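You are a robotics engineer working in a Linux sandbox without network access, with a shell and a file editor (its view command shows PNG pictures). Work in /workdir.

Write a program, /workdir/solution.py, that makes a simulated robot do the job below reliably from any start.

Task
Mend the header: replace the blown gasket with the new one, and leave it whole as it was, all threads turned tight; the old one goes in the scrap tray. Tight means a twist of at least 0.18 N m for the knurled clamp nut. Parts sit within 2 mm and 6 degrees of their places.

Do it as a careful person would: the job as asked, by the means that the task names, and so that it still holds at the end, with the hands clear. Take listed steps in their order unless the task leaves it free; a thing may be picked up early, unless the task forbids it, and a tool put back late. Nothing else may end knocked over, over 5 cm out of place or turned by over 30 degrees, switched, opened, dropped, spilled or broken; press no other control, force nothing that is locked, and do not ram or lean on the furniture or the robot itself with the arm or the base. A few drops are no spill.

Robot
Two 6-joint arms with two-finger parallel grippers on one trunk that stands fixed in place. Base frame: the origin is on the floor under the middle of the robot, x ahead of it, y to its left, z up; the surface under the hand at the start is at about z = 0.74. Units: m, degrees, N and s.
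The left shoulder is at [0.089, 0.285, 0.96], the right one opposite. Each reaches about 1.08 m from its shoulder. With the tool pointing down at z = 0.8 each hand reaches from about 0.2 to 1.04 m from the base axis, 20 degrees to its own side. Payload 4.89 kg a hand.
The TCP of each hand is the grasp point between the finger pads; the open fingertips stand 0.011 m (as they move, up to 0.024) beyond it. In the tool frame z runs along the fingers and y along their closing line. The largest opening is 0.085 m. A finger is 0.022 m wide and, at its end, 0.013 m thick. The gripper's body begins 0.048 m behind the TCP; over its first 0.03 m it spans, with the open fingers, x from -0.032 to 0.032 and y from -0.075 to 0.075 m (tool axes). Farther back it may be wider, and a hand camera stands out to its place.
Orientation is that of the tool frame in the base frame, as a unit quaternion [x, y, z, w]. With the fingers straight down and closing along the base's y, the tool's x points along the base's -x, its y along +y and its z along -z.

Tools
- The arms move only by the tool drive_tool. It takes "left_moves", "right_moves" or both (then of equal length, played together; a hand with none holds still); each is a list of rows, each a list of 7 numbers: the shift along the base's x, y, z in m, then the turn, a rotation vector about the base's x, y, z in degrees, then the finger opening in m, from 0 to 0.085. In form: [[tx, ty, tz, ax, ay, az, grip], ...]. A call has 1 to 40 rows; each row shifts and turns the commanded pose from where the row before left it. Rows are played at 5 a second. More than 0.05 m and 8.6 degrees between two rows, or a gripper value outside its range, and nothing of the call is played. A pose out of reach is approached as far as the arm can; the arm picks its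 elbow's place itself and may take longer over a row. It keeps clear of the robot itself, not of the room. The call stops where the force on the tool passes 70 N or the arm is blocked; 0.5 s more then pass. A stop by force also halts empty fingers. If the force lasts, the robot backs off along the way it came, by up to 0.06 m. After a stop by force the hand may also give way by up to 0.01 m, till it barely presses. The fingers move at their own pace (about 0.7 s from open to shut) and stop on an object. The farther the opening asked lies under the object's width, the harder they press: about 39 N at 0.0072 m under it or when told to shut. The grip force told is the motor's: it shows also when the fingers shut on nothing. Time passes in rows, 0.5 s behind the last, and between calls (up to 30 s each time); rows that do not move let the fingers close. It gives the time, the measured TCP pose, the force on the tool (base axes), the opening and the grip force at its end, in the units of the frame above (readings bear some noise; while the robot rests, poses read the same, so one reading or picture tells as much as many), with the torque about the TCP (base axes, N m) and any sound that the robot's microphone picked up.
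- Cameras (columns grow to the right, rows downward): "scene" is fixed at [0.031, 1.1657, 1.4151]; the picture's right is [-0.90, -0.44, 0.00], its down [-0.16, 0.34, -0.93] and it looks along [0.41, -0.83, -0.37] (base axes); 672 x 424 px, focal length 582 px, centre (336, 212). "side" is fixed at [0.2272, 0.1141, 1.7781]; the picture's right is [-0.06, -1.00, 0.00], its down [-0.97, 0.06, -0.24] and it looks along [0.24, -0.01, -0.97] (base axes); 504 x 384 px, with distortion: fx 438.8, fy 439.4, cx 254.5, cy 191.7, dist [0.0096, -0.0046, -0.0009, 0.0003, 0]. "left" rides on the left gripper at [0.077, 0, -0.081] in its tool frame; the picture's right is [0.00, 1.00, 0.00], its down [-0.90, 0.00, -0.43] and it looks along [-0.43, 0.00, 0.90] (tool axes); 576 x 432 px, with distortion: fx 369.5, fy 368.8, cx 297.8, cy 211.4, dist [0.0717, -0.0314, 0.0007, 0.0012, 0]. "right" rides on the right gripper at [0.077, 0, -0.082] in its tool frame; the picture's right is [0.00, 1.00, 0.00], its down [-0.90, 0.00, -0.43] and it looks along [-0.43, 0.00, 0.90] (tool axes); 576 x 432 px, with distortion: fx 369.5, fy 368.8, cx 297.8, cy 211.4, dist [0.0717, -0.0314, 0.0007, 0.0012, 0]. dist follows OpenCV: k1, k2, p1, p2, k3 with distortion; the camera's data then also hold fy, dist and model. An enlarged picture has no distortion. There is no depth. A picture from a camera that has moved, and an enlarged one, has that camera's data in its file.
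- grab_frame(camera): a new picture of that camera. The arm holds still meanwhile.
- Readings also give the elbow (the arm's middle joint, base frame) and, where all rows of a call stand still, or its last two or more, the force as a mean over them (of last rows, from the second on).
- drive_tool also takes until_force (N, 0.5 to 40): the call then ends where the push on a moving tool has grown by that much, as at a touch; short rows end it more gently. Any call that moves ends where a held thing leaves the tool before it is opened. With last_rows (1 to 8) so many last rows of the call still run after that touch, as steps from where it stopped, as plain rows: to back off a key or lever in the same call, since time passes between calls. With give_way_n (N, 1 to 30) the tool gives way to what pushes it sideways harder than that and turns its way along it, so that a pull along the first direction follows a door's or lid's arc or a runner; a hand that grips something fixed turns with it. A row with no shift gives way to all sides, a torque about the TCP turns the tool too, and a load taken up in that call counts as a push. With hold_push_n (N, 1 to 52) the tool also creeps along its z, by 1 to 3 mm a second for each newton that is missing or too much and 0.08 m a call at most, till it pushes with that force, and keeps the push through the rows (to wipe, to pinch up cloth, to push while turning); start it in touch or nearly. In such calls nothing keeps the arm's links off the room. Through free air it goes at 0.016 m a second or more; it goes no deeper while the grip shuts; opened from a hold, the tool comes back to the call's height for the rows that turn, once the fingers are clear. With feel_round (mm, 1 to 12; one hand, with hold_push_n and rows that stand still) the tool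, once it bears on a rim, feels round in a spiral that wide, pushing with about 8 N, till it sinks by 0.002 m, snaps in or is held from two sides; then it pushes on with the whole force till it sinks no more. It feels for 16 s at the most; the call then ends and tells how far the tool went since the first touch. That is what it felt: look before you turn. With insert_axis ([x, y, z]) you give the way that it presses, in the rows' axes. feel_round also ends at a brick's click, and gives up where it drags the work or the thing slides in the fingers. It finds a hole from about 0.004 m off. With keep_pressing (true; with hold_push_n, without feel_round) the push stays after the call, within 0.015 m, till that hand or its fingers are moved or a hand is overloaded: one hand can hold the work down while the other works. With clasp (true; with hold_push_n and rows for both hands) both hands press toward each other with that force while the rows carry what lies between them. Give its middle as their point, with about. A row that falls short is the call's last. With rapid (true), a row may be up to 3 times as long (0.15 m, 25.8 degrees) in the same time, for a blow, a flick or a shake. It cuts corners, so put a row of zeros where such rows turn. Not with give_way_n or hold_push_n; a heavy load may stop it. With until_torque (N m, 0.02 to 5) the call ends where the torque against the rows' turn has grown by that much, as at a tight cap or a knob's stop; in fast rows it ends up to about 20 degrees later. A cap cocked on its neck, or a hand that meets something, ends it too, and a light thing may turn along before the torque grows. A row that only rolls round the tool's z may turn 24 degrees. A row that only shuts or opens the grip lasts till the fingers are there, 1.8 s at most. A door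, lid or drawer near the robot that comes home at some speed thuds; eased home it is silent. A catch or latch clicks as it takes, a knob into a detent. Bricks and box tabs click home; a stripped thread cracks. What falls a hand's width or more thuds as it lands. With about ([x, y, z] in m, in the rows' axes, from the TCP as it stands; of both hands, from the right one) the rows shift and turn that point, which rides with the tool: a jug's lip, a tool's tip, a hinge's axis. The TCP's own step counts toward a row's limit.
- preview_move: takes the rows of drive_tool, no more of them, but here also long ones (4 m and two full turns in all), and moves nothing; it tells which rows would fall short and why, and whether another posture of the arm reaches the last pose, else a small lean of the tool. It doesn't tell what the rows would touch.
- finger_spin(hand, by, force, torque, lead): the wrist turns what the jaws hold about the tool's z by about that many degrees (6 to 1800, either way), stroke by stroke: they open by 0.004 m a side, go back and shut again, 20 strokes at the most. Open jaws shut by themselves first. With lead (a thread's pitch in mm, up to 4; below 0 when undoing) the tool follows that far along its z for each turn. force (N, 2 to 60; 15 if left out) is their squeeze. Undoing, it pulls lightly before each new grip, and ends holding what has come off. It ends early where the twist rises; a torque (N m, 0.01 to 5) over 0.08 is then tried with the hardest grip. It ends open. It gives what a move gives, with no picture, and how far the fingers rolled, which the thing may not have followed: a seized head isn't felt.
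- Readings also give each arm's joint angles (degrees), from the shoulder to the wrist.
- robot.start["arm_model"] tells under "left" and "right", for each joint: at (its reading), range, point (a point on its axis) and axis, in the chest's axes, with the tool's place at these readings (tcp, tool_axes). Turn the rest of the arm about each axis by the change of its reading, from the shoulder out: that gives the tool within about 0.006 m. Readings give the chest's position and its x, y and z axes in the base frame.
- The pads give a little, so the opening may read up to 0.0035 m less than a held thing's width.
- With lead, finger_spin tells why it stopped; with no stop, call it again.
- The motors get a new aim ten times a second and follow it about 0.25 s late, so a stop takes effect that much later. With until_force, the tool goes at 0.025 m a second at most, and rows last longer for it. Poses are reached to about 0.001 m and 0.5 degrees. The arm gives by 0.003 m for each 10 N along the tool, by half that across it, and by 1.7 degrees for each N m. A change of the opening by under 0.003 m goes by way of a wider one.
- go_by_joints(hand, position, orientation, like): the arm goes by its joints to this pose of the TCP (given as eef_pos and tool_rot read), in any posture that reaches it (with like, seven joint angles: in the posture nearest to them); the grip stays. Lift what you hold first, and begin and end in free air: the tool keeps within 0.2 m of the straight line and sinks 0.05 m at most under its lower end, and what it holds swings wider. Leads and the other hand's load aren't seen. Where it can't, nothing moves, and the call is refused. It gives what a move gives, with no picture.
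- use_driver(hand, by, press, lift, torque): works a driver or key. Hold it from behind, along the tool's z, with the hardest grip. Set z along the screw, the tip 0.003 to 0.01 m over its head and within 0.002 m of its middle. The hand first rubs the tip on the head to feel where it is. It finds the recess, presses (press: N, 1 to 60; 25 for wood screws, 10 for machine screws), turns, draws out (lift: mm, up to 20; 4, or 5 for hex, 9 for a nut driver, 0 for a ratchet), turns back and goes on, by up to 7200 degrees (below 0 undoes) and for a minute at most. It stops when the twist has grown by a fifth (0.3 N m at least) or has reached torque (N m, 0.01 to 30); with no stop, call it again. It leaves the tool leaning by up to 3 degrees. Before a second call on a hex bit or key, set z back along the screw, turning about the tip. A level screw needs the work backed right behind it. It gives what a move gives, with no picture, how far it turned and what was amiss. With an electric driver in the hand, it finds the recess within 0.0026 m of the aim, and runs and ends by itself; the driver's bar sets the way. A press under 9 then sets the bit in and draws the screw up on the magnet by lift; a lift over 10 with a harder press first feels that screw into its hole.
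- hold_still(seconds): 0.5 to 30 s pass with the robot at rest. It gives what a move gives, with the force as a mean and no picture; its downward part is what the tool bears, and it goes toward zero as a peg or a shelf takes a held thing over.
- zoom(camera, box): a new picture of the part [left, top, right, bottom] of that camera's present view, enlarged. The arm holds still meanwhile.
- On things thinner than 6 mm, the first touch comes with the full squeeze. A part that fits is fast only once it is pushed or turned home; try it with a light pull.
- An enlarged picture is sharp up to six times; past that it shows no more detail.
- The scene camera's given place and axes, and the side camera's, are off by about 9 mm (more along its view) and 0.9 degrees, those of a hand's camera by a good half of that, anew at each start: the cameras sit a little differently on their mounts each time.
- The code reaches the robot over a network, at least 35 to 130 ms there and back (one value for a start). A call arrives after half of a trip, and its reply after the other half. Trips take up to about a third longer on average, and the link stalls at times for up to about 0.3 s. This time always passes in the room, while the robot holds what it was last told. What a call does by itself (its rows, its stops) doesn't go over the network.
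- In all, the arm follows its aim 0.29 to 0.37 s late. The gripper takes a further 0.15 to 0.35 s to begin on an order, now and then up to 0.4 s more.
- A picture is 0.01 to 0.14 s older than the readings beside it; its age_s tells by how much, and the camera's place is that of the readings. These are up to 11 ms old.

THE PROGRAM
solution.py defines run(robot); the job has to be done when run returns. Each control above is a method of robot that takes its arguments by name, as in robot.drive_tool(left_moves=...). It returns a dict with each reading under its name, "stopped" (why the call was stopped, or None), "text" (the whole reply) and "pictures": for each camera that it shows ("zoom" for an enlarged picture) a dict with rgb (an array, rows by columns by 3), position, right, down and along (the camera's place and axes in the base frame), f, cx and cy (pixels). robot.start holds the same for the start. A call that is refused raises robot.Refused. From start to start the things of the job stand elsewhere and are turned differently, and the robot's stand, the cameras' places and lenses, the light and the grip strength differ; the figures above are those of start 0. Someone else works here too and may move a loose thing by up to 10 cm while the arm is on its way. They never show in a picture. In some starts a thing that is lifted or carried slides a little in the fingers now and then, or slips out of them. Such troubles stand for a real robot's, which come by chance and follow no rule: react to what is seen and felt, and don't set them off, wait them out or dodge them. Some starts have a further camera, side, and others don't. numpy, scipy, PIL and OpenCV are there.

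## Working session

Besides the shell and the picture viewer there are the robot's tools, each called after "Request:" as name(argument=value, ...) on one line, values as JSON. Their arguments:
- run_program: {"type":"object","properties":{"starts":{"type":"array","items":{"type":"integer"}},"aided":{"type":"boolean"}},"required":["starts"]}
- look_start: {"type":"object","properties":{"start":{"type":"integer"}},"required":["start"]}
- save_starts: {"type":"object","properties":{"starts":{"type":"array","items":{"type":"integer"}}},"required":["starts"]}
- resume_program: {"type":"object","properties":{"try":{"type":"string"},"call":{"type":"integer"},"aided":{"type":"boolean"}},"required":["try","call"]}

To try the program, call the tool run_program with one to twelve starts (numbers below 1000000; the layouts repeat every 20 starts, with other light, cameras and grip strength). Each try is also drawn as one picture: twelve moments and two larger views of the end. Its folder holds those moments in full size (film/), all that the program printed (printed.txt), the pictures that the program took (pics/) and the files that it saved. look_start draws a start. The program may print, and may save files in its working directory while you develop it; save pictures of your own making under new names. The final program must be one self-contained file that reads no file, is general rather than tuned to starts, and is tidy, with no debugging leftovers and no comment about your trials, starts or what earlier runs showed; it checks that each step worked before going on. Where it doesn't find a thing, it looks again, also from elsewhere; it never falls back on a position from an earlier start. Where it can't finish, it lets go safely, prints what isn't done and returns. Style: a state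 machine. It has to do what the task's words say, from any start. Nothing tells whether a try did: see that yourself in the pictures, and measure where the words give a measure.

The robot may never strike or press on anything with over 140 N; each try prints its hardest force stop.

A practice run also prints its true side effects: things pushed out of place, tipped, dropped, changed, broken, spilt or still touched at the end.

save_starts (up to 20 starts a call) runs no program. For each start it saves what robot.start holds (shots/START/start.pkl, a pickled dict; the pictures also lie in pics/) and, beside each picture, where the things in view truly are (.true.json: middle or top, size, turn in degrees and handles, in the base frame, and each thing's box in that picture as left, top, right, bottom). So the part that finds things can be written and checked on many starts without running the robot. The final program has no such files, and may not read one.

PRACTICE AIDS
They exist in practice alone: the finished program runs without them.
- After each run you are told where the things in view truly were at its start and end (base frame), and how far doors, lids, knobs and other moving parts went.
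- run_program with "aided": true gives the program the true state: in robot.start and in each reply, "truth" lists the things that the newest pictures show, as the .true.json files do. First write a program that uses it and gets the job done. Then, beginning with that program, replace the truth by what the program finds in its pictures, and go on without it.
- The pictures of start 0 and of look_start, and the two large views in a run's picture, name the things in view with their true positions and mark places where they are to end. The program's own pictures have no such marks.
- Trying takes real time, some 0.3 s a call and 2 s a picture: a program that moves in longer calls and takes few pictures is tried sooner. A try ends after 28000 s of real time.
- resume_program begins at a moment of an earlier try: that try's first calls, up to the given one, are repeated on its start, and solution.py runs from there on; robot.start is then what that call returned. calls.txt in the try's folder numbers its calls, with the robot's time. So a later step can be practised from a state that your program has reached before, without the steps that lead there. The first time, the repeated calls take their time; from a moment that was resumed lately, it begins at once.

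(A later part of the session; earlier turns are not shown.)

```bash
cd /workdir; grep -v "  pic" runs/021_start13/trace.txt | cut -c1-170
```

```text
0 #0 FIND_HEADER  None 
6 #3 MEASURE_HEADER  None 
35 #23     fit 0.75 paint 0.99 [426.9  75.1 739.5]
35 #23 SURVEY_BENCH  None 
35 #23     fit 0.96 paint 1.00 [464.6 -71.9 758.5]
35 #23     fit 0.86 paint 0.86 [ 327.3 -121.6  738.9]
35 #23 FIND first nut the bench at [427.   40.1 814.5] yaw -89.8 tilt 0.0 err [-0.   0.1 -0.5] 0.2 tilt 0
53 #25     fit 0.81 paint 1.00 [427.   39.3 814.7]
53 #25 UNSCREW first nut the bench at [427.   39.3 814.7] yaw -89.8 tilt 0.1 err [ 0.  -0.7 -0.3] 0.2 tilt 0
106 #41   stop [0.427, 0.0401, 0.8508] [-0.1, 0.6, -0.6] [0.05, 0.02, -0.06] the force on the tool changed by as much as was asked; the c
119 #45   stop [0.427, 0.0402, 0.8493] [-0.8, 0.7, 0.8] [0.02, 0.01, 0.01] the force on the tool changed by as much as was asked; the c
132 #50 LIFT first nut the bench at [427.   40.1 826.8] yaw -89.8 tilt 0.0 err [-0.   0.1 -0.2] 0.2 tilt 0
135 #53     fit 0.90 paint 1.00 [427.2  39.4 861.1]
135 #53   hold True [ 0.8  0.1 28.3] at [427.4  39.2 861.4] yaw -89.8 tilt 0.2 err [ 0.4 -0.8 -0.6] 0.2 tilt 0
135 #53 LAY_DOWN first nut the bench at [427.4  39.2 861.4] yaw -89.8 tilt 0.2 err [ 0.4 -0.8 -0.6] 0.2 tilt 0
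138 #55     fit 0.84 paint 1.00 [326.4  -2.2 861.4]
138 #55   hold True [ 1.1  0.2 27.9] at [326.4  -2.3 861.5] yaw -120.0 tilt 0.2 err [ 0.4 -1.3 -0.5] -0.0 tilt 0
144 #58   stop [0.3267, 0.0003, 0.7683] [-0.1, 0.8, 0.4] [0.0, -0.01, 0.05] the force on the tool changed by as much as was asked; the c
148 #60 FIND first nut the bench at [326.8  -0.9 739.5] yaw -120.0 tilt 0.2 err [-0.2 -0.9 -0.5] -0.0 tilt 0
151 #62     fit 0.89 paint 0.99 [326.8  -0.4 739.6]
151 #62 FIND second nut the bench at [426.8 110.1 814.5] yaw -89.8 tilt 0.0 err [-0.2  0.1 -0.5] 0.2 tilt 0
154 #64     fit 0.78 paint 1.00 [426.8 109.6 814.5]
154 #64 UNSCREW second nut the bench at [426.8 109.6 814.5] yaw -89.8 tilt 0.1 err [-0.2 -0.4 -0.5] 0.2 tilt 0
218 #82   stop [0.4268, 0.1101, 0.852] [0.4, -0.3, -0.4] [-0.01, -0.01, -0.01] the force on the tool changed by as much as was asked; the c
231 #87 LIFT second nut the bench at [426.8 110.1 826.7] yaw -89.8 tilt 0.0 err [-0.2  0.1 -0.3] 0.2 tilt 0
234 #90     fit 0.92 paint 1.00 [427.2 109.9 859. ]
234 #90   hold True [ 0.7  0.1 29.3] at [427.4 109.7 859.4] yaw -89.8 tilt 0.5 err [ 0.4 -0.3 -0.6] 0.2 tilt 0
234 #90 LAY_DOWN second nut the bench at [427.4 109.7 859.4] yaw -89.8 tilt 0.5 err [ 0.4 -0.3 -0.6] 0.2 tilt 0
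237 #92     fit 0.86 paint 1.00 [ 436.5 -156.   861.2]
237 #92   hold True [ 0.9  0.2 29.2] at [ 436.4 -156.   861.3] yaw -150.1 tilt 0.9 err [-0.6 -1.   0.3] -0.1 tilt 1
244 #95   stop [0.4379, -0.1555, 0.769] [0.1, 0.1, 0.1] [0.0, 0.0, 0.0] the force on the tool changed by as much as was asked; the c
248 #97 FIND second nut the bench at [ 437.6 -156.5  739.5] yaw -150.1 tilt 0.2 err [-0.4 -1.5 -0.5] -0.1 tilt 0
251 #99     fit 0.87 paint 1.00 [ 438.  -155.8  739.5]
251 #99 FIND yoke the bench at [426.9  75.1 780.5] yaw -89.8 tilt 0.0 err [-0.1  0.1 -0.5] 0.2 tilt 0
254 #101     fit 0.91 paint 1.00 [426.6  74.6 781. ]
254 #101 GRASP yoke the bench at [426.6  74.6 781. ] yaw -89.8 tilt 0.8 err [-0.4 -0.4 -0. ] 0.2 tilt 0
260 #106     fit 0.81 paint 1.00 [426.4  74.7 780.8]
262 #107 LIFT yoke the bench at [426.4  74.7 780.8] yaw -89.8 tilt 0.9 err [-0.6 -0.3 -0.2] 0.2 tilt 0
267 #110     fit 0.82 paint 1.00 [425.9  74.5 840. ]
267 #110   hold True [-0.2  0.5 48. ] at [426.   74.5 840. ] yaw -89.8 tilt 0.6 err [-0.  -0.5 -0. ] 0.2 tilt 0
267 #110 LAY_DOWN yoke the bench at [426.   74.5 840. ] yaw -89.8 tilt 0.6 err [-0.  -0.5 -0. ] 0.2 tilt 0
269 #112     fit 0.82 paint 1.00 [338.9 152.8 840.9]
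269 #112   hold True [-0.1  0.5 47.9] at [338.9 152.8 840.9] yaw -90.2 tilt 0.2 err [-0.1 -0.2 -0.1] -0.2 tilt 0
276 #115   stop [0.3377, 0.1547, 0.7879] [0.2, -0.3, -2.5] [-0.02, -0.01, 0.01] the force on the tool changed by as much as was asked; the c
279 #117 FIND yoke the bench at [337.5 154.7 739.5] yaw -90.2 tilt 0.2 err [-0.5 -0.3 -0.5] -0.2 tilt 0
281 #119     fit 0.81 paint 1.00 [338.  154.7 740.1]
281 #119 FIND casting the bench at [426.9  75.1 771.5] yaw -89.8 tilt 0.0 err [-0.1  0.1 -0. ] 0.2 tilt 0
284 #121     fit 0.69 paint 0.99 [426.7  74.4 772.3]
284 #121 GRASP casting the bench at [426.7  74.4 772.3] yaw -89.7 tilt 0.5 err [-0.3 -0.6  0.8] 0.3 tilt 0
291 #126     fit 0.75 paint 0.98 [426.9  74.2 772.2]
292 #127 LIFT casting the bench at [426.9  74.2 772.2] yaw -89.7 tilt 0.5 err [ 0.9 -0.8  0.7] 0.3 tilt 0
296 #130   shed_gasket  
299 #133     fit 0.74 paint 1.00 [426.2  74.8 842.5]
299 #133   hold True [ 0.5  0.1 46.3] at [426.1  74.8 842.5] yaw -89.9 tilt 0.5 err [ 0.1 -0.2 -0. ] 0.1 tilt 0
299 #133 LAY_DOWN casting the bench at [426.1  74.8 842.5] yaw -89.9 tilt 0.5 err [ 0.1 -0.2 -0. ] 0.1 tilt 0
303 #135     fit 0.72 paint 0.99 [291.6  75.6 841.7]
303 #135   hold True [-0.2  0.2 47.1] at [291.6  75.6 841.6] yaw -89.7 tilt 0.7 err [-0.4 -0.4 -0.9] 0.3 tilt 0
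310 #138   stop [0.2927, 0.0743, 0.7866] [-0.1, -0.4, -2.6] [-0.01, 0.0, 0.01] the force on the tool changed by as much as was asked; the c
314 #140 FIND casting the bench at [292.2  74.3 739.5] yaw -89.9 tilt 0.2 err [ 0.2  0.3 -0. ] 0.1 tilt 0
315 #142     fit 0.67 paint 1.00 [292.4  74.3 738.1]
315 #142 FIND old gasket the tray at [426.9  75.1 769.5] yaw -89.8 tilt 0.0 err [-0.1  0.1 -0.5] 0.2 tilt 0
318 #144     fit 0.80 paint 0.96 [427.   74.6 769.4]
318 #144 GRASP old gasket the tray at [427.   74.6 769.4] yaw -89.6 tilt 0.1 err [-0.  -0.4 -0.6] 0.4 tilt 0
324 #148     fit 0.81 paint 0.94 [426.7  74.5 769.5]
326 #149 LIFT old gasket the tray at [426.7  74.5 769.5] yaw -89.5 tilt 0.1 err [-0.3 -0.5 -0.5] 0.5 tilt 0
332 #152     fit 0.81 paint 0.96 [426.4  74.5 874.1]
332 #152   hold True [ 0.3  0.1 14.7] at [426.4  74.5 874.1] yaw -89.5 tilt 1.2 err [ 0.4 -0.5 -0.9] 0.5 tilt 0
332 #152 LAY_DOWN old gasket the tray at [426.4  74.5 874.1] yaw -89.5 tilt 1.2 err [ 0.4 -0.5 -0.9] 0.5 tilt 0
335 #154     fit 0.93 paint 0.85 [ 327.2 -121.6  738.1]
335 #155     fit 0.86 paint 0.96 [ 328.1 -122.2  873.7]
335 #155   hold True [ 0.3  0.1 14.7] at [ 328.1 -122.2  873.7] yaw -86.6 tilt 0.6 err [ 0.1 -0.2 -0.3] 0.4 tilt 1
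342 #158   stop [0.328, -0.1217, 0.7662] [0.2, 0.1, 1.1] [-0.01, 0.01, -0.02] the force on the tool changed by as much as was asked; the c
346 #160 FIND old gasket the tray at [ 328.  -122.2  743.5] yaw -86.6 tilt 0.3 err [-0.  -0.2 -0.5] 0.4 tilt 0
348 #162     fit 0.94 paint 0.97 [ 328.3 -122.   743.4]
348 #162 FIND new gasket the header at [464.6 -71.9 758.5] yaw 105.9 tilt 0.1 err [-0.4  1.1  0.5] -0.1 tilt 0
351 #164     fit 0.97 paint 1.00 [465.2 -72.9 758.5]
351 #164 GRASP new gasket the header at [465.2 -72.9 758.5] yaw 105.7 tilt 0.1 err [0.2 0.1 0.5] -0.3 tilt 0
357 #168     fit 0.93 paint 1.00 [464.9 -73.5 758.2]
361 #172 LIFT new gasket the header at [464.9 -73.5 758.2] yaw 105.6 tilt 0.2 err [-0.1 -0.5  0.2] -0.4 tilt 0
365 #175     fit 0.88 paint 1.00 [465.3 -73.6 871.6]
365 #175   hold True [-0.7  0.1 16.7] at [465.3 -73.5 871.6] yaw 105.7 tilt 0.8 err [ 0.3 -0.5 -0.4] -0.3 tilt 0
365 #175 PUT_ON new gasket the header at [465.3 -73.5 871.6] yaw 105.7 tilt 0.8 err [ 0.3 -0.5 -0.4] -0.3 tilt 0
368 #177     fit 0.89 paint 1.00 [426.7  74.5 872.7]
368 #177   hold True [-0.7  0.1 16.5] at [426.7  74.5 872.7] yaw 90.0 tilt 0.2 err [-0.3 -0.5 -0.3] -0.0 tilt 1
372 #181     fit 0.89 paint 1.00 [426.7  75.5 834.9]
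372 #181   hold True [-0.7  0.1 16.4] at [426.7  75.5 834.9] yaw 90.1 tilt 0.4 err [-0.3 -0.5 -0.1] 0.1 tilt 1
374 #183     fit 0.88 paint 1.00 [426.8  75.2 823.4]
374 #183   hold True [-0.6  0.1 16.3] at [426.8  75.2 823.4] yaw 90.1 tilt 0.5 err [-0.2 -0.8 -0.6] 0.1 tilt 1
384 #186 FIND new gasket the header at [426.9  75.1 769.5] yaw -89.8 tilt 0.0 err [-0.1 -0.9 -0.5] 0.2 tilt 0
386 #188     fit 0.97 paint 1.00 [427.   75.5 770.1]
386 #188 FIND casting the header at [292.4  74.3 738.1] yaw -90.0 tilt 0.8 err [ 0.4  0.3 -1.4] 0.0 tilt 0
389 #190     fit 0.68 paint 1.00 [292.4  74.6 737.4]
389 #190 GRASP casting the header at [292.4  74.6 737.4] yaw -89.8 tilt 1.0 err [ 0.4  0.6 -2.1] 0.2 tilt 0
394 #194     fit 0.64 paint 0.91 [292.1  74.7 738. ]
396 #195 LIFT casting the header at [292.1  74.7 738. ] yaw -89.3 tilt 1.0 err [ 0.1 -0.3 -1.5] 0.7 tilt 0
400 #198     fit 0.70 paint 0.99 [291.7  74.9 844.5]
400 #198   hold True [ 0.1  0.3 45.6] at [291.7  74.9 844.6] yaw -89.3 tilt 0.5 err [-0.3  0.4  0.1] -0.3 tilt 1
400 #198 PUT_ON casting the header at [291.7  74.9 844.6] yaw -89.3 tilt 0.5 err [-0.3  0.4  0.1] -0.3 tilt 1
403 #200     fit 0.73 paint 1.00 [426.9  74.1 843.6]
403 #200   hold True [ 0.7  0.3 44.8] at [426.9  74.2 843.6] yaw -89.9 tilt 0.2 err [-0.1 -0.8  0.1] 0.1 tilt 0
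407 #204     fit 0.75 paint 1.00 [427.1  74.8 835. ]
407 #204   hold True [ 0.7  0.3 44.8] at [427.1  74.8 835. ] yaw -89.9 tilt 0.2 err [ 0.1 -1.2  0.5] 0.1 tilt 0
410 #206     fit 0.74 paint 1.00 [427.5  74.9 823.9]
410 #206   hold True [ 0.8  0.3 44.8] at [427.5  74.9 823.9] yaw -89.8 tilt 0.2 err [ 0.5 -1.1  0.4] 0.2 tilt 0
416 #207   stop [0.4274, 0.0758, 0.8171] [-0.2, -0.1, -3.2] [0.05, -0.03, -0.05] the force on the tool changed by as much as was asked; the c
419 #209 FIND casting the header at [426.9  75.1 771.5] yaw -89.8 tilt 0.0 err [-0.1 -0.9 -0. ] 0.2 tilt 0
421 #211     fit 0.73 paint 0.99 [427.3  75.  771.9]
421 #211 FIND yoke the header at [338.  154.7 740.1] yaw -90.3 tilt 0.3 err [-0.  -0.3  0.1] -0.3 tilt 0
424 #213     fit 0.77 paint 1.00 [337.5 154.3 740.4]
424 #213 GRASP yoke the header at [337.5 154.3 740.4] yaw -90.3 tilt 0.5 err [-0.5 -0.7  0.4] -0.3 tilt 0
432 #219     fit 0.82 paint 1.00 [337.5 154.2 740. ]
436 #223 LIFT yoke the header at [337.5 154.2 740. ] yaw -90.3 tilt 0.5 err [-0.5 -0.8 -0. ] -0.3 tilt 0
440 #226     fit 0.81 paint 1.00 [336.9 154.6 840.8]
440 #226   hold True [ 0.1  0.3 49.1] at [336.9 154.6 840.8] yaw -90.2 tilt 0.3 err [-0.1 -0.4 -0.2] -0.2 tilt 0
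440 #226 PUT_ON yoke the header at [336.9 154.6 840.8] yaw -90.2 tilt 0.3 err [-0.1 -0.4 -0.2] -0.2 tilt 0
443 #228     fit 0.83 paint 1.00 [426.8  74.8 840.2]
443 #228   hold True [ 0.   0.3 49.2] at [426.8  74.8 840.2] yaw -90.2 tilt 0.1 err [-0.2 -0.2 -0.8] -0.2 tilt 0
445 #231     fit 0.83 paint 1.00 [426.8  74.8 834.1]
445 #231   hold True [ 0.1  0.3 49.2] at [426.9  74.8 834.1] yaw -90.2 tilt 0.1 err [-0.1 -0.2 -0.9] -0.2 tilt 0
448 #233     fit 0.82 paint 1.00 [427.4  74.6 822.8]
448 #233   hold True [ 0.1  0.2 49.2] at [427.4  74.6 822.7] yaw -90.2 tilt 0.2 err [ 0.4 -0.4 -0.3] -0.2 tilt 0
452 #234   stop [0.427, 0.0752, 0.8299] [-0.8, -1.0, -2.7] [-0.02, -0.03, 0.0] the force on the tool changed by as much as was asked; the c
455 #236 FIND yoke the header at [426.9  75.1 780.5] yaw -89.8 tilt 0.0 err [-0.1  0.1 -0.5] 0.2 tilt 0
457 #238     fit 0.91 paint 1.00 [426.8  74.6 780.9]
457 #238 FIND first nut the header at [326.8  -0.4 739.6] yaw -120.0 tilt 0.1 err [-0.2 -0.4 -0.4] -0.0 tilt 0
461 #240     fit 0.86 paint 1.00 [326.6  -0.2 739.6]
461 #240 GRASP first nut the header at [326.6  -0.2 739.6] yaw -120.0 tilt 0.2 err [-0.4 -0.2 -0.4] -0.0 tilt 0
469 #245     fit 0.83 paint 1.00 [326.5  -0.8 739.7]
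473 #249 LIFT first nut the header at [326.5  -0.8 739.7] yaw -120.0 tilt 0.2 err [ 0.5 -0.8 -0.3] -0.0 tilt 1
477 #252     fit 0.83 paint 0.99 [326.1  -0.9 861.5]
477 #252   hold True [ 0.1  0.1 27.7] at [326.1  -1.  861.5] yaw -120.0 tilt 0.3 err [ 0.1 -1.  -0.5] -0.0 tilt 1
477 #252 PUT_ON first nut the header at [326.1  -1.  861.5] yaw -120.0 tilt 0.3 err [ 0.1 -1.  -0.5] -0.0 tilt 1
480 #254     fit 0.85 paint 1.00 [427.8  39.6 861.4]
480 #254   hold True [ 0.1  0.1 27.8] at [427.8  39.6 861.4] yaw -119.9 tilt 0.1 err [-0.2 -0.4  0.4] 0.1 tilt 0
485 #259     fit 0.85 paint 1.00 [427.3  40.6 834.1]
485 #259   hold True [ 0.1  0.1 27.8] at [427.3  40.6 834.1] yaw -119.9 tilt 0.2 err [ 0.3 -0.4  0.1] 0.1 tilt 0
487 #261     fit 0.85 paint 1.00 [427.2  39.4 823.8]
487 #261   hold True [ 0.3  0.2 27.6] at [427.2  39.3 823.9] yaw -120.0 tilt 0.4 err [ 0.2 -1.7 -0.1] -0.0 tilt 0
489 #262   stop [0.4267, 0.0394, 0.8505] [-1.5, -3.5, 1.0] [-0.11, 0.03, -0.02] the force on the tool changed by as much as was asked; the c
492 #264 FIND first nut the header at [426.8  39.1 822.9] yaw -120.0 tilt 0.4 err [-0.2 -0.9  0.9] -0.0 tilt 0
494 #266     fit 0.83 paint 1.00 [426.9  38.8 822.9]
494 #266 SCREW_DOWN first nut the header at [426.9  38.8 822.9] yaw -120.0 tilt 0.4 err [-0.1 -1.2  0.9] -0.0 tilt 0
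563 #286   stop [0.4275, 0.0396, 0.8412] [4.5, -2.2, 0.2] [-0.07, 0.02, -0.05] the torque grew by the amount asked; the commanded pose is n
566 #289     fit 0.73 paint 1.00 [426.9  40.1 814.2]
584 #293   stop [0.4271, 0.0402, 0.8429] [0.8, -1.1, 0.6] [0.01, -0.01, -0.03] the twist at the wrist rose to the torque asked for
584 #293 FIND second nut the header at [ 438.  -155.8  739.5] yaw -150.1 tilt 0.2 err [ 0.  -0.8 -0.5] -0.1 tilt 0
589 #296     fit 0.87 paint 1.00 [ 437.5 -155.6  739.5]
589 #296 GRASP second nut the header at [ 437.5 -155.6  739.5] yaw -150.1 tilt 0.1 err [-0.5 -0.6 -0.5] -0.1 tilt 0
596 #300     fit 0.87 paint 1.00 [ 437.3 -155.5  739.7]
600 #303 LIFT second nut the header at [ 437.3 -155.5  739.7] yaw -150.1 tilt 0.1 err [-0.7 -0.5 -0.3] -0.1 tilt 1
604 #306     fit 0.88 paint 0.99 [ 437.1 -155.5  861.9]
604 #306   hold True [ 0.3  0.1 27.1] at [ 437.  -155.5  862. ] yaw -150.1 tilt 0.4 err [-1.  -0.5 -0. ] -0.1 tilt 1
604 #306 PUT_ON second nut the header at [ 437.  -155.5  862. ] yaw -150.1 tilt 0.4 err [-1.  -0.5 -0. ] -0.1 tilt 1
608 #308     fit 0.86 paint 1.00 [426.1 109.6 863.2]
608 #308   hold True [ 0.7  0.1 26.6] at [426.  109.6 863.3] yaw -120.1 tilt 0.3 err [-1.  -0.4  0.3] -0.1 tilt 1
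610 #310     fit 0.84 paint 1.00 [426.9 110.1 834.4]
610 #310   hold True [ 0.7  0.1 26.6] at [426.9 110.1 834.4] yaw -120.1 tilt 0.3 err [-1.1 -0.9  0.4] -0.1 tilt 1
613 #311   stop [0.4265, 0.1097, 0.8497] [-0.6, -0.3, -0.2] [-0.05, 0.05, -0.01] the force on the tool changed by as much as was asked; the c
614 #313     fit 0.83 paint 1.00 [426.1 108.9 823. ]
614 #313   hold True [ 1.1  0.1 26.8] at [426.  108.8 823. ] yaw -120.1 tilt 0.4 err [-1.  -1.2  1. ] -0.1 tilt 0
615 #314   stop [0.4265, 0.1097, 0.8497] [-0.9, -0.3, 1.0] [-0.08, 0.02, 0.01] the force on the tool changed by as much as was asked; the c
618 #316 FIND second nut the header at [425.9 108.8 822.9] yaw -120.1 tilt 0.4 err [-1.1 -1.2  0.9] -0.1 tilt 0
621 #318     fit 0.82 paint 1.00 [426.8 109.  822.7]
621 #318 SCREW_DOWN second nut the header at [426.8 109.  822.7] yaw -120.1 tilt 0.5 err [-0.2 -1.   0.7] -0.1 tilt 0
694 #340   stop [0.4266, 0.1103, 0.8403] [-1.2, 1.4, 0.8] [0.03, -0.04, -0.15] the torque grew by the amount asked; the commanded pose is n
697 #343     fit 0.73 paint 0.99 [426.7 110.1 814. ]
714 #347   stop [0.4269, 0.1104, 0.8436] [0.4, 0.0, -0.5] [-0.02, -0.02, -0.01] the twist at the wrist rose to the torque asked for
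714 #347 FIND first nut the header at [427.   40.1 814.5] yaw -89.8 tilt 0.0 err [-0.   0.1 -0.5] 0.2 tilt 0
718 #350     fit 0.82 paint 1.00 [426.4  40.6 814.5]
718 #350 SCREW_DOWN first nut the header at [426.4  40.6 814.5] yaw -89.8 tilt 0.1 err [-0.6  0.6 -0.5] 0.2 tilt 0
727 #356     fit 0.88 paint 1.00 [427.   40.1 813.9]
740 #357   stop [0.427, 0.0402, 0.8435] [0.5, -0.8, 0.1] [0.02, 0.02, 0.02] the twist at the wrist rose to the torque asked for
740 #357 FINISH first nut the header at [427.   40.1 814.5] yaw -89.8 tilt 0.0 err [-0.   0.1 -0.5] 0.2 tilt 0
748 #361     fit 0.72 paint 0.96 [427.4  75.2 739.2]
```

```bash
cd /workdir; ls; ls dev; ls runs | tail -20; wc -l dev/geo.py dev/shapes.py dev/see.py dev/motion.py dev/bench.py dev/job.py dev/hook.py; cat dev/mks.sh
```

```text
__pycache__
dev
pics
runs
shots
solution.py
start0
arm.py
ba.py
base.py
bench.py
cam.py
data.py
e1.py
e10.py
e2.py
e3.py
e4.py
e5.py
e6.py
e7.py
e8.py
e9.py
geo.py
hook.py
job.py
kin.py
lg.py
lib.py
mk.py
mks.sh
mon.py
mont.py
motion.py
o1.py
o2.py
o3.py
see.py
shapes.py
t1.py
t1r.py
t2.py
t3.py
t4.py
013_start10
013_start11
013_start12
013_start2
013_start3
013_start4
013_start5
013_start6
013_start7
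013_start8
013_start9
014_start1
015_start1
016_start1
017_start1
018_start1
019_start1
020_start1
021_start13
021_start14
  119 dev/geo.py
  104 dev/shapes.py
  226 dev/see.py
  172 dev/motion.py
   59 dev/bench.py
  518 dev/job.py
   64 dev/hook.py
 1262 total
#!/bin/sh
# mks.sh [extra files]: builds solution.py
cd /workdir/dev; cat geo.py shapes.py see.py motion.py bench.py job.py "$@" > ../solution.py; python3 -m py_compile ../solution.py && wc -l ../solution.py
```

```bash
cd /workdir/dev; cat job.py
```

```text
# ---------------------------------------------------------------- the job

BENCH_Z = 0.74
TRAVEL = 0.15
TIGHT = 0.3
LEANS = (0, 10, -10, 15, -15, 20, -20, 25, -25)
FINGER_ROOM = Shape([Prism(rounded_box(11, 34, 2), 0, 20)], [ring(rounded_box(11, 34, 2), 20)])


class Part:
    """A loose thing: where it was last seen, where it is to wait, and its place on the header."""

    def __init__(self, name, kind, place=None, pose=None):
        self.name, self.kind, self.shape = name, kind, kind.shape
        self.place, self.pose, self.spot = place, pose, None

    def alike(self, pose):
        """The poses that look the same as this one."""
        return [pose.nudged([0, 0, 0, 0, 0, angle]) for angle in range(0, 360, max(30, self.shape.period))]

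    def on_studs(self):
        if self.place is None:
            return False
        off = self.place.inv() * self.pose
        half = self.shape.period / 2
        return (np.hypot(*off.p[:2]) < 0.003 and abs((off.yaw + half) % (2 * half) - half) < 5
                and -0.003 < off.p[2] < STUD_TOP - self.kind.seat)

    def gap(self):
        """How high over its place on the header it is."""
        return self.pose.p[2] - self.place.p[2]


class Job:
    """A state machine: each state is a method that returns the next one."""

    def __init__(self, robot):
        self.robot, self.arm = robot, Arm(robot, "left")
        self.mount = self.arm.pose.inv() * camera_pose(robot.start["pictures"]["left"])
        self.wood, self.header, self.bench = WOOD, None, None
        self.parts, self.views, self.steps = [], [], []
        self.part = self.goal = self.held = self.rest = None
        self.tries = 0

    def run(self):
        state = self.find_header
        try:
            while state:
                try:
                    state = state()
                except Slipped:
                    state = self.recover
        except (Trouble, self.robot.Refused) as trouble:
            self.give_up(trouble)

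    # ---- looking

    def look(self):
        """A picture, with the hand and what it holds known to be in the way."""
        picture = self.robot.grab_frame(camera=self.arm.hand)["pictures"][self.arm.hand]
        view = View(picture, self.arm.pose, self.arm.read("opening"), self.mount, self.wood)
        if self.bench:
            view.screens.append((BASE, self.header))
        return view

    def look_at(self, point, distance, yaw=0, lean=0):
        """A picture with the fingers pointing at a place; leant outward if the arm needs that."""
        axis = unit(np.cross(point - self.arm.chain.point[0], UP))
        for outward in range(0, 50, 5):
            R = Rot.from_rotvec(axis * outward, degrees=True) * hand_rotation(yaw, lean)
            pose = Pose(point - R.apply([0, 0, distance]), R)
            if self.arm.reaches(pose):
                self.arm.go(pose, rest=2)
                break
        return self.look()

    def overviews(self):
        """Pictures from high up of the bench round the header, one after the other."""
        for dx, dy in ((-0.17, -0.02), (-0.17, -0.22), (-0.13, -0.12), (-0.17, 0.15), (-0.02, -0.1), (-0.3, -0.1)):
            yield self.look_at(self.header.p + [dx, dy, 0], 0.33, lean=5 if dx == -0.13 else 20)

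    def screened(self, view, part):
        """The picture, with the other parts known to be in the way."""
        view = copy(view)
        view.screens = view.screens + [(other.shape, self.arm.pose * self.held if self.held and other is self.part else other.pose)
                                       for other in self.parts if other is not part and other.pose and other.kind is not TRAY]
        return view

    def confirm(self, view, part, pose, freedom=(4, 4, 3, 2, 2, 4)):
        """The part's pose, if the picture shows it near this one."""
        view = self.screened(view, part)
        pose, support = fit([view], part.shape, pose, np.multiply(freedom, [1, 1, 1, 1, 1, part.kind is not NUT]))
        return pose if support > 0.5 and view.painted(part.shape, pose) > 0.4 else None

    def spot(self, view, part):
        """The part's pose, if the picture shows it anywhere on the studs or the bench."""
        if self.bench and part.place:
            for height in np.arange(0, STUD_TOP - part.kind.seat, 0.006):
                pose = self.confirm(view, part, part.place.raised(height), (1, 1, 5, 4, 4, 1))
                if pose and not self.taken(part, pose):
                    return pose
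        axis, height = view.axes[:, 2], view.eye[2] - self.header.p[2]
        middle = view.eye - axis * height / axis[2]
        for z in (REST_TOP, 0) if part.kind is NEW_GASKET else (0.002,):
            for guess in sweep(view, part.shape, Pose(middle + UP * z), 0.9 * height):
                pose = self.confirm(view, part, guess, (5, 5, 4, 1, 1, 5))
                if pose and not self.taken(part, pose) and (not self.bench or self.bench.near(pose.p)):
                    return pose
        return None

    def taken(self, part, pose):
        """Whether that is the other nut."""
        return any(other is not part and other.kind is part.kind and np.linalg.norm(other.pose.p - pose.p) < 0.02
                   for other in self.parts)

    def search(self, part, view):
        """Finds a part that is not where it was: in this picture, or from higher up."""
        for view in chain([view], self.overviews()):
            pose = self.spot(view, part)
            if pose:
                part.pose = pose
                return
        raise Trouble(f"the {part.name} is nowhere to be seen")

    def see_hold(self):
        """Measures how the part lies in the fingers now."""
        hand = self.arm.pose
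        view = self.look()
        view.screens = view.screens[:1]
        pose, support = track(view, self.part.shape, hand * self.held, self.part.kind.play)
        if support < 0.5:
            return False
        self.held, self.part.pose = hand.inv() * pose, pose
        return True

    # ---- moving

    def standing(self, without=None):
        things = [(BASE, self.header)] + [(REST, self.rest)] * bool(self.rest)
        return things + [(part.shape, part.pose) for part in self.parts if part is not without]

    def aloft(self, hand):
        """This pose of the hand at a height at which it and its load clear the studs."""
        below = -(Pose(R=hand.R) * self.held).apply(self.part.shape.points)[:, 2].min() if self.held else 0
        return hand.raised(self.header.p[2] + max(TRAVEL, STUD_TOP + 0.012 + below) - hand.p[2])

    def travel(self, hand):
        """Goes, high enough, to straight above a pose of the hand."""
        if self.arm.aim.p[2] < self.aloft(self.arm.aim).p[2] - 0.003:
            self.arm.go(self.aloft(self.arm.aim), 0.02)
        self.arm.go(self.aloft(hand), 0.03, rest=2)

    def best_hand(self, hands, opening):
        """Of some poses of the hand, the one in reach with room round it, upright, and the least way to turn."""
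        room, points, rated = self.bench.room(self.standing(self.part)), hand_points(opening), []
        for hand in hands:
            q = self.arm.chain.solve(self.aloft(hand))
            if q is not None and self.arm.reaches(hand):
                cost = 0.5 * (180 - hand.tilt) + 0.01 * abs(q[-1] - self.arm.joints[-1]) - min(room(hand.apply(points)), 0.01) / MM
                rated.append((cost, len(rated), hand))
        if not rated:
            raise Trouble(f"the hand cannot reach where it must with the {self.part.name}")
        return min(rated)[2]

    def grip_pose(self, pose, lean):
        """The hand's pose for gripping the part when it lies so."""
        R = hand_rotation(pose.yaw, lean)
        pads = pose.apply(UP * (self.part.kind.hold - 0.016))
        return Pose(pads - R.apply([0, 0, 0.016]) + UP * 0.008 * abs(np.sin(np.radians(lean))), R)

    def grip_poses(self):
        turns = [0, 180] if self.part.kind is not NUT else range(0, 360, 30)
        return [self.grip_pose(self.part.pose.nudged([0, 0, 0, 0, 0, angle]), lean) for lean in LEANS for angle in turns]

    def come_down(self, hand, force, free=0.03):
        """Comes down to a pose from above, feeling its way for the last stretch; true if nothing was in the way."""
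        if self.arm.aim.p[2] > hand.p[2] + free:
            self.arm.go(hand.raised(free), 0.02)
        self.arm.feel(hand.p[2], force, 0.004)
        return self.arm.pose.p[2] < hand.p[2] + 0.003

    def let_go(self):
        self.part.pose, self.held = self.arm.pose * self.held, None
        self.arm.open(self.part.kind.wide)
        self.arm.go(self.aloft(self.arm.aim), 0.02, rest=2)

    def choose_spot(self, part):
        """Keeps a place on the bench for a part, clear of the places kept for the others."""
        kept = [(shape, other.spot) for other in self.parts if other.spot and other is not part for shape in (other.shape, FINGER_ROOM)]
        for spot in self.bench.spots(part.kind, self.header.yaw, self.standing() + kept):
            hand = spot * Pose(UP * part.kind.hold, DOWN)
            if np.hypot(*spot.p[:2]) > 0.27 and self.arm.reaches(hand) and self.arm.reaches(hand.raised(TRAVEL)):
                part.spot = spot
                return
        raise Trouble(f"there is no room on the bench for the {part.name}")

    # ---- states: getting to know the bench

    def find_header(self):
        other = Arm(self.robot, "right")
        other.move(Pose([0.45, -0.5, 1.1], other.aim.R))
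        self.arm.reply = other.reply
        for x, y in ((0.45, 0.1), (0.65, 0.1), (0.3, 0.1), (0.5, 0.4), (0.5, -0.15)):
            view = self.look_at(np.array([x, y, BENCH_Z]), 0.41)
            for guess in sweep(view, HEADER, Pose([x + 0.12, y, BENCH_Z]), 0.45):
                pose, support = fit([view], HEADER, guess, (10, 10, 8, 0, 0, 8), (5, 4, 3, 2, 1.5))
                if support > 0.5 and view.painted(HEADER, pose) > 0.5:
                    self.header = Pose([*pose.p[:2], BENCH_Z], pose.R)
                    return self.measure_header
        raise Trouble("the header is nowhere to be seen")

    def measure_header(self):
        """Looks at the header from all round: that tells how the camera sits, and then where the studs are."""
        self.views = list(islice(self.overviews(), 3))
        stands = ((0.17, 0, 0), (0.11, 0, -25), (0.12, 0, 18), (0.11, -60, 0), (0.1, 45, 0), (0.12, 90, -25), (0.1, 90, 0))
        close = [self.look_at(self.header.p + UP * 0.06, *stand) for stand in stands]
        self.views += close
        self.mount, agreeing = calibrate(self.views, self.mount)
        tints = close[0].tint.reshape(-1, 2)
        self.wood = np.median(tints[np.linalg.norm(tints - WOOD, axis=1) < 0.15], axis=0)
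        for view in self.views:
            view.wood = self.wood
        guess = max((fit(close, HEADER, pose, (6, 6, 6, 0, 0, 5), (5, 4, 3))
                     for pose in sweep(close[0], HEADER, self.header, 0.04, 1) + [self.header]), key=lambda found: found[1])[0]
        self.header, support = fit(close, HEADER, guess, (5, 5, 5, 0, 0, 5))
        if agreeing > 300 and support > 0.5:
            return self.survey_bench
        self.count_try("the header cannot be measured", 3)
        return self.find_header

    def survey_bench(self):
        """Finds the new gasket and the tray, and room for the parts that come off."""
        def seated(name, kind, x=0):
            place = self.header * Pose([x * MM, 0, kind.seat])
            return Part(name, kind, place, place)

        nuts = [seated(name, NUT, x) for name, x in zip(("first nut", "second nut"), STUDS[::-1])]
        yoke, casting = seated("yoke", YOKE), seated("casting", CASTING)
        self.old, new = seated("old gasket", OLD_GASKET), seated("new gasket", NEW_GASKET)
        self.tray, new.pose = Part("scrap tray", TRAY), None
        self.parts = [*nuts, yoke, casting, self.old, new, self.tray]
        for part in (new, self.tray):
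            part.pose = next(filter(None, (self.spot(view, part) for view in self.views[:3])), None)
            if not part.pose:
                self.search(part, self.views[3])
        self.rest = new.pose.raised(self.header.p[2] - new.pose.p[2])
        self.bench = Bench(self.header.p, self.views, self.standing())
        for part in (casting, yoke, *nuts):
            self.choose_spot(part)
        self.steps = ([(part, "the bench") for part in (*nuts, yoke, casting)] + [(self.old, "the tray")]
                      + [(part, "the header") for part in (new, casting, yoke, *nuts, nuts[0])])
        self.part, self.goal = self.steps[0]
        self.tries = 0
        return self.find

    # ---- states: taking one part to its goal

    def count_try(self, failure, limit=10):
        self.tries += 1
        if self.tries > limit:
            raise Trouble(failure)

    def next_step(self):
        self.steps.pop(0)
        if not self.steps:
            return self.finish
        self.part, self.goal = self.steps[0]
        self.tries = 0
        return self.find

    def find(self):
        """Looks at the part from right above it, and decides what it needs."""
        part = self.part
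        self.count_try(f"the {part.name} does not get to {self.goal}")
        hand = self.best_hand(self.grip_poses(), part.kind.wide)
        self.arm.grip = part.kind.wide
        self.travel(hand)
        view = self.look()
        pose = self.confirm(view, part, part.pose)
        if not pose:
            self.search(part, view)
            return self.find
        part.pose = pose
        if part.kind is NUT and part.on_studs():
            return self.unscrew if self.goal == "the bench" else self.screw_down
        return self.next_step if self.arrived() else self.grasp

    def arrived(self):
        part = self.part
        if self.goal == "the header":
            return part.on_studs() and part.gap() < 0.002 and part.pose.tilt < 4
        if self.goal == "the tray":
            rim = (self.tray.pose.inv() * part.pose).apply(part.shape.points)
            return (np.abs(rim) < [0.07, 0.05, 0.022]).all()
        return np.linalg.norm(part.pose.p - part.spot.p) < 0.02

    def grasp(self):
        part = self.part
        hand = self.best_hand(self.grip_poses(), part.kind.wide)
        if np.linalg.norm((hand.p - self.arm.aim.p)[:2]) > 0.01 or (hand.R * self.arm.aim.R.inv()).magnitude() > 0.15:
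            self.travel(hand)
        if not self.come_down(hand, 6):
            return self.find
        self.arm.settle(hand.p)
        pose = self.confirm(self.look(), part, part.pose, (3, 3, 1, 1, 1, 3))
        if not pose or np.linalg.norm(pose.p - part.pose.p) > 0.004:
            return self.find
        if not part.on_studs():
            self.arm.settle(hand.p + (pose.p - part.pose.p) * [1, 1, 0])
        part.pose = pose
        return self.lift if self.take_hold() else self.find

    def take_hold(self):
        if not self.arm.shut(self.part.kind.tight):
            self.arm.open(self.part.kind.wide)
            return False
        self.arm.loaded = True
        self.held = self.arm.pose.inv() * self.part.pose
        self.held.p[1] = 0
        return True

    def slide_to(self, z):
        """Slides the held part along the studs, easing it where it binds; true if it got there."""
        for _ in range(4):
            if not self.arm.feel(z, 12, 0.005):
                return True
            back = np.sign(self.arm.aim.p[2] - z) * 0.002
            self.arm.drive([[*way, self.arm.grip] for way in ([0, 0, back, 0, 0, 0], [0, 0, 0, 0.7, 0.7, 0],
                                                             [0, 0, 0, -1.4, -1.4, 0], [0, 0, 0, 0.7, 0.7, 0])])
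        return False

    def lift(self):
        part, start = self.part, self.arm.aim
        if part.on_studs():
            if part.kind is CASTING and self.old.on_studs():
                self.shed_gasket()
            if not self.slide_to(self.aloft(start).p[2]):
                self.arm.feel(start.p[2], 8)
                self.let_go()
                return self.find
            self.arm.drive(self.arm.still())
        else:
            self.arm.go(start.raised(0.01), 0.005)
            self.arm.go(self.aloft(start), 0.02, rest=1)
        self.see_hold()
        return self.put_on if self.goal == "the header" else self.lay_down

    def shed_gasket(self):
        """The old gasket may cling to the casting; rubbing its holes along the studs strips it off."""
        start, across = self.arm.aim, self.header.R.apply([0, 0.004, 0])
        seat = self.header.apply(ring(lozenge(17, 8), 31, 1)[:, :3])
        for rub in ([*across, 0, 0, 0], [*-across, 0, 0, 0], [0, 0, 0, 0, 0, 4], [0, 0, 0, 0, 0, -4]) * 4:
            self.slide_to(start.p[2] + 0.046)
            self.arm.drive(self.arm.still())
            view, casting = self.look(), self.arm.pose * self.held
            bare = seat[view.shows(seat, [(CASTING.shape, casting), (OLD_GASKET.shape, casting.raised(-0.003))])]
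            if len(bare) < 3 or view.colour("rust", bare).mean() > view.colour("steel", bare).mean():
                return
            self.slide_to(start.p[2] + 0.008)
            grip = self.arm.grip
            self.arm.drive([[*rub, grip]] + [[0, 0, 0.004, 0, 0, 0, grip]] * 5 + [[*np.negative(rub), grip]])
        raise Trouble("the old gasket does not come off the casting")

    def hand_for(self, pose):
        """The best pose of the hand that puts the held part so."""
        return self.best_hand([same * self.held.inv() for same in self.part.alike(pose)], self.part.kind.wide)

    def lay_down(self):
        part = self.part
        goal = part.spot if self.goal == "the bench" else self.tray.pose.raised(self.header.p[2] + TRAY_FLOOR - self.tray.pose.p[2])
        self.travel(self.hand_for(goal))
        self.count_try(f"the {part.name} cannot be laid down")
        if self.goal == "the tray":
            view = self.look()
            pose = self.confirm(view, self.tray, self.tray.pose)
            if not pose:
                self.search(self.tray, view)
                return self.lay_down
            self.tray.pose = pose
            goal = Pose([*pose.p[:2], goal.p[2]], turn("z", pose.yaw))
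        self.see_hold()
        hand = self.hand_for(goal)
        hand = hand.raised(max(0, goal.p[2] - hand.apply(hand_points(self.arm.read("opening")))[:, 2].min()))
        self.arm.go(hand.raised(0.045), 0.02)
        self.arm.feel(hand.p[2] + 0.006, 5, 0.004) or self.arm.feel(hand.p[2] - 0.005, 4, 0.0015)
        if self.arm.pose.p[2] > hand.p[2] + 0.004 and not (self.see_hold() and part.pose.p[2] < goal.p[2] + 0.003):
            if self.goal == "the bench":
                self.bench.blocked.append((FINGER_ROOM, goal))
                self.choose_spot(part)
            return self.lay_down
        self.let_go()
        part.pose = part.pose.raised(goal.p[2] - part.pose.p[2])
        return self.find

    def put_on(self):
        """Threads the held part over the studs and takes it down to its place."""
        part, tips = self.part, self.header.p[2] + STUD_TOP
        over = part.place.raised(tips + 0.005 - part.place.p[2])
        self.count_try(f"the {part.name} does not go over the studs")
        self.travel(self.hand_for(over))
        for _ in range(3):
            before = self.held
            self.see_hold()
            hand = self.hand_for(over)
            if np.linalg.norm(hand.p - self.arm.pose.p) < 0.001 and np.linalg.norm(before.p - self.held.p) < 0.001:
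                break
            self.arm.go(hand, 0.01)
            self.arm.settle(hand.p)
        entered = hand.p[2] - 0.011
        for force in (6, 6, 8):
            if not self.arm.feel(entered, force):
                break
        if not self.see_hold() or part.pose.p[2] > tips - 0.0035 or part.pose.tilt > 8:
            self.arm.go(hand.raised(0.005), 0.005)
            return self.put_on
        seated = self.arm.aim.p[2] - part.gap()
        for _ in range(3 if part.kind is not NUT else 1):
            self.arm.feel(seated - 0.002, 6 if part.kind is not NUT else 4, 0.003)
            if self.arm.pose.p[2] < seated + 0.002:
                break
        self.let_go()
        if part.kind is not NUT:
            part.pose = part.place
        return self.find

    def over_nut(self, sense):
        """Brings the open hand round a nut on its stud, the wrist wound back for a stroke in this sense."""
        part = self.part
        hand = Pose([*part.place.p[:2], part.pose.p[2] + NUT.hold + 0.001], hand_rotation(self.arm.aim.yaw + 180))
        self.travel(hand)
        self.arm.drive(self.arm.roll(-sense * self.arm.wrist_room(-sense)))
        if not self.come_down(Pose(hand.p, self.arm.aim.R), 6, 0.02):
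            return False
        self.arm.settle(hand.p)
        return True

    def regrip(self, degrees):
        """Rows that let go of the nut, turn back and grip it again."""
        return self.arm.still(NUT.wide) + self.arm.roll(degrees, grip=NUT.wide) + self.arm.still(NUT.tight)

    def unscrew(self):
        part, arm = self.part, self.arm
        if not self.over_nut(1) or not arm.shut(NUT.tight):
            arm.open(NUT.wide)
            return self.find
        stroke, risen = arm.wrist_room(1), part.gap()
        while risen < STUD_TOP - NUT.seat - 0.004:
            arm.drive(arm.roll(stroke, PITCH))
            risen += PITCH * stroke / 360
            z = arm.aim.p[2]
            if risen > 0.006 and arm.holding:
                if not arm.feel(z + 0.004, 5, 0.001):
                    part.pose = part.place.raised(risen + 0.004)
                    return self.lift if self.take_hold() else self.find
                arm.go(arm.aim.raised(z - arm.aim.p[2]))
            arm.drive(self.regrip(-stroke))
        arm.open(NUT.wide)
        return self.find

    def screw_down(self):
        part, arm = self.part, self.arm
        if not self.over_nut(-1):
            return self.find
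        stroke, left = arm.wrist_room(-1), part.gap()
        if left > 0.0008 and arm.shut(NUT.tight):
            arm.go(arm.aim.raised(-0.001))
            while not arm.drive(arm.roll(-stroke, PITCH, pace=23.5 if left > 0.0015 else 14), until_torque=0.15):
                left -= PITCH * stroke / 360
                if left < -0.002:
                    break
                arm.drive(self.regrip(stroke))
            arm.open(NUT.wide)
            arm.drive(arm.roll(max(0, arm.wrist_room(1) - 150)) + arm.still())
        pose = self.confirm(self.look(), part, part.place.raised(max(0, left)), (0.3, 0.3, 4, 0.3, 0.3, 0))
        part.pose = pose or part.pose
        if not pose or part.gap() > 0.0015:
            return self.find
        arm.settle(part.place.p + UP * (NUT.hold + 0.001))
        part.pose = part.place
        return self.next_step if arm.tighten(TIGHT) else self.find

    def recover(self):
        """The part has left the fingers: it is looked for where it fell."""
        self.part.pose, self.held = self.arm.pose * self.held, None
        self.arm.open(self.part.kind.wide)
        self.arm.go(self.aloft(self.arm.aim), 0.02, rest=2)
        self.search(self.part, self.look())
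        return self.find

    def finish(self):
        """Takes the hand away and checks the whole."""
        self.arm.open(NUT.wide)
        self.arm.go(self.aloft(self.arm.aim), 0.02)
        view = self.look_at(self.header.p + UP * 0.06, 0.17, lean=-15)
        view.screens = view.screens[:1]
        pose, support = fit([view], HEADER, self.header, (2, 2, 2, 0, 0, 2))
        whole = support > 0.5 and np.linalg.norm(pose.p - self.header.p) < 0.002 and view.painted(HEADER, pose) > 0.5
        print("The header is mended." if whole else "All steps are done, but the header does not look as it did.")
        return None

    def give_up(self, trouble):
        """Sets down what the hand holds, takes the hand away and tells what is left."""
        self.arm.loaded = False
        with suppress(Trouble, self.robot.Refused):
            if self.held:
                self.arm.feel(self.header.p[2] + 0.02, 5, 0.004)
                self.let_go()
            elif self.bench:
                self.arm.open(max(self.arm.grip, NUT.wide))
                self.arm.go(self.aloft(self.arm.aim), 0.02)
        left = ", ".join(f"{part.name} to {goal}" for part, goal in self.steps) or "the whole job"
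        print(f"Stopped: {trouble}. Not done: {left}.")


def run(robot):
    Job(robot).run()
```

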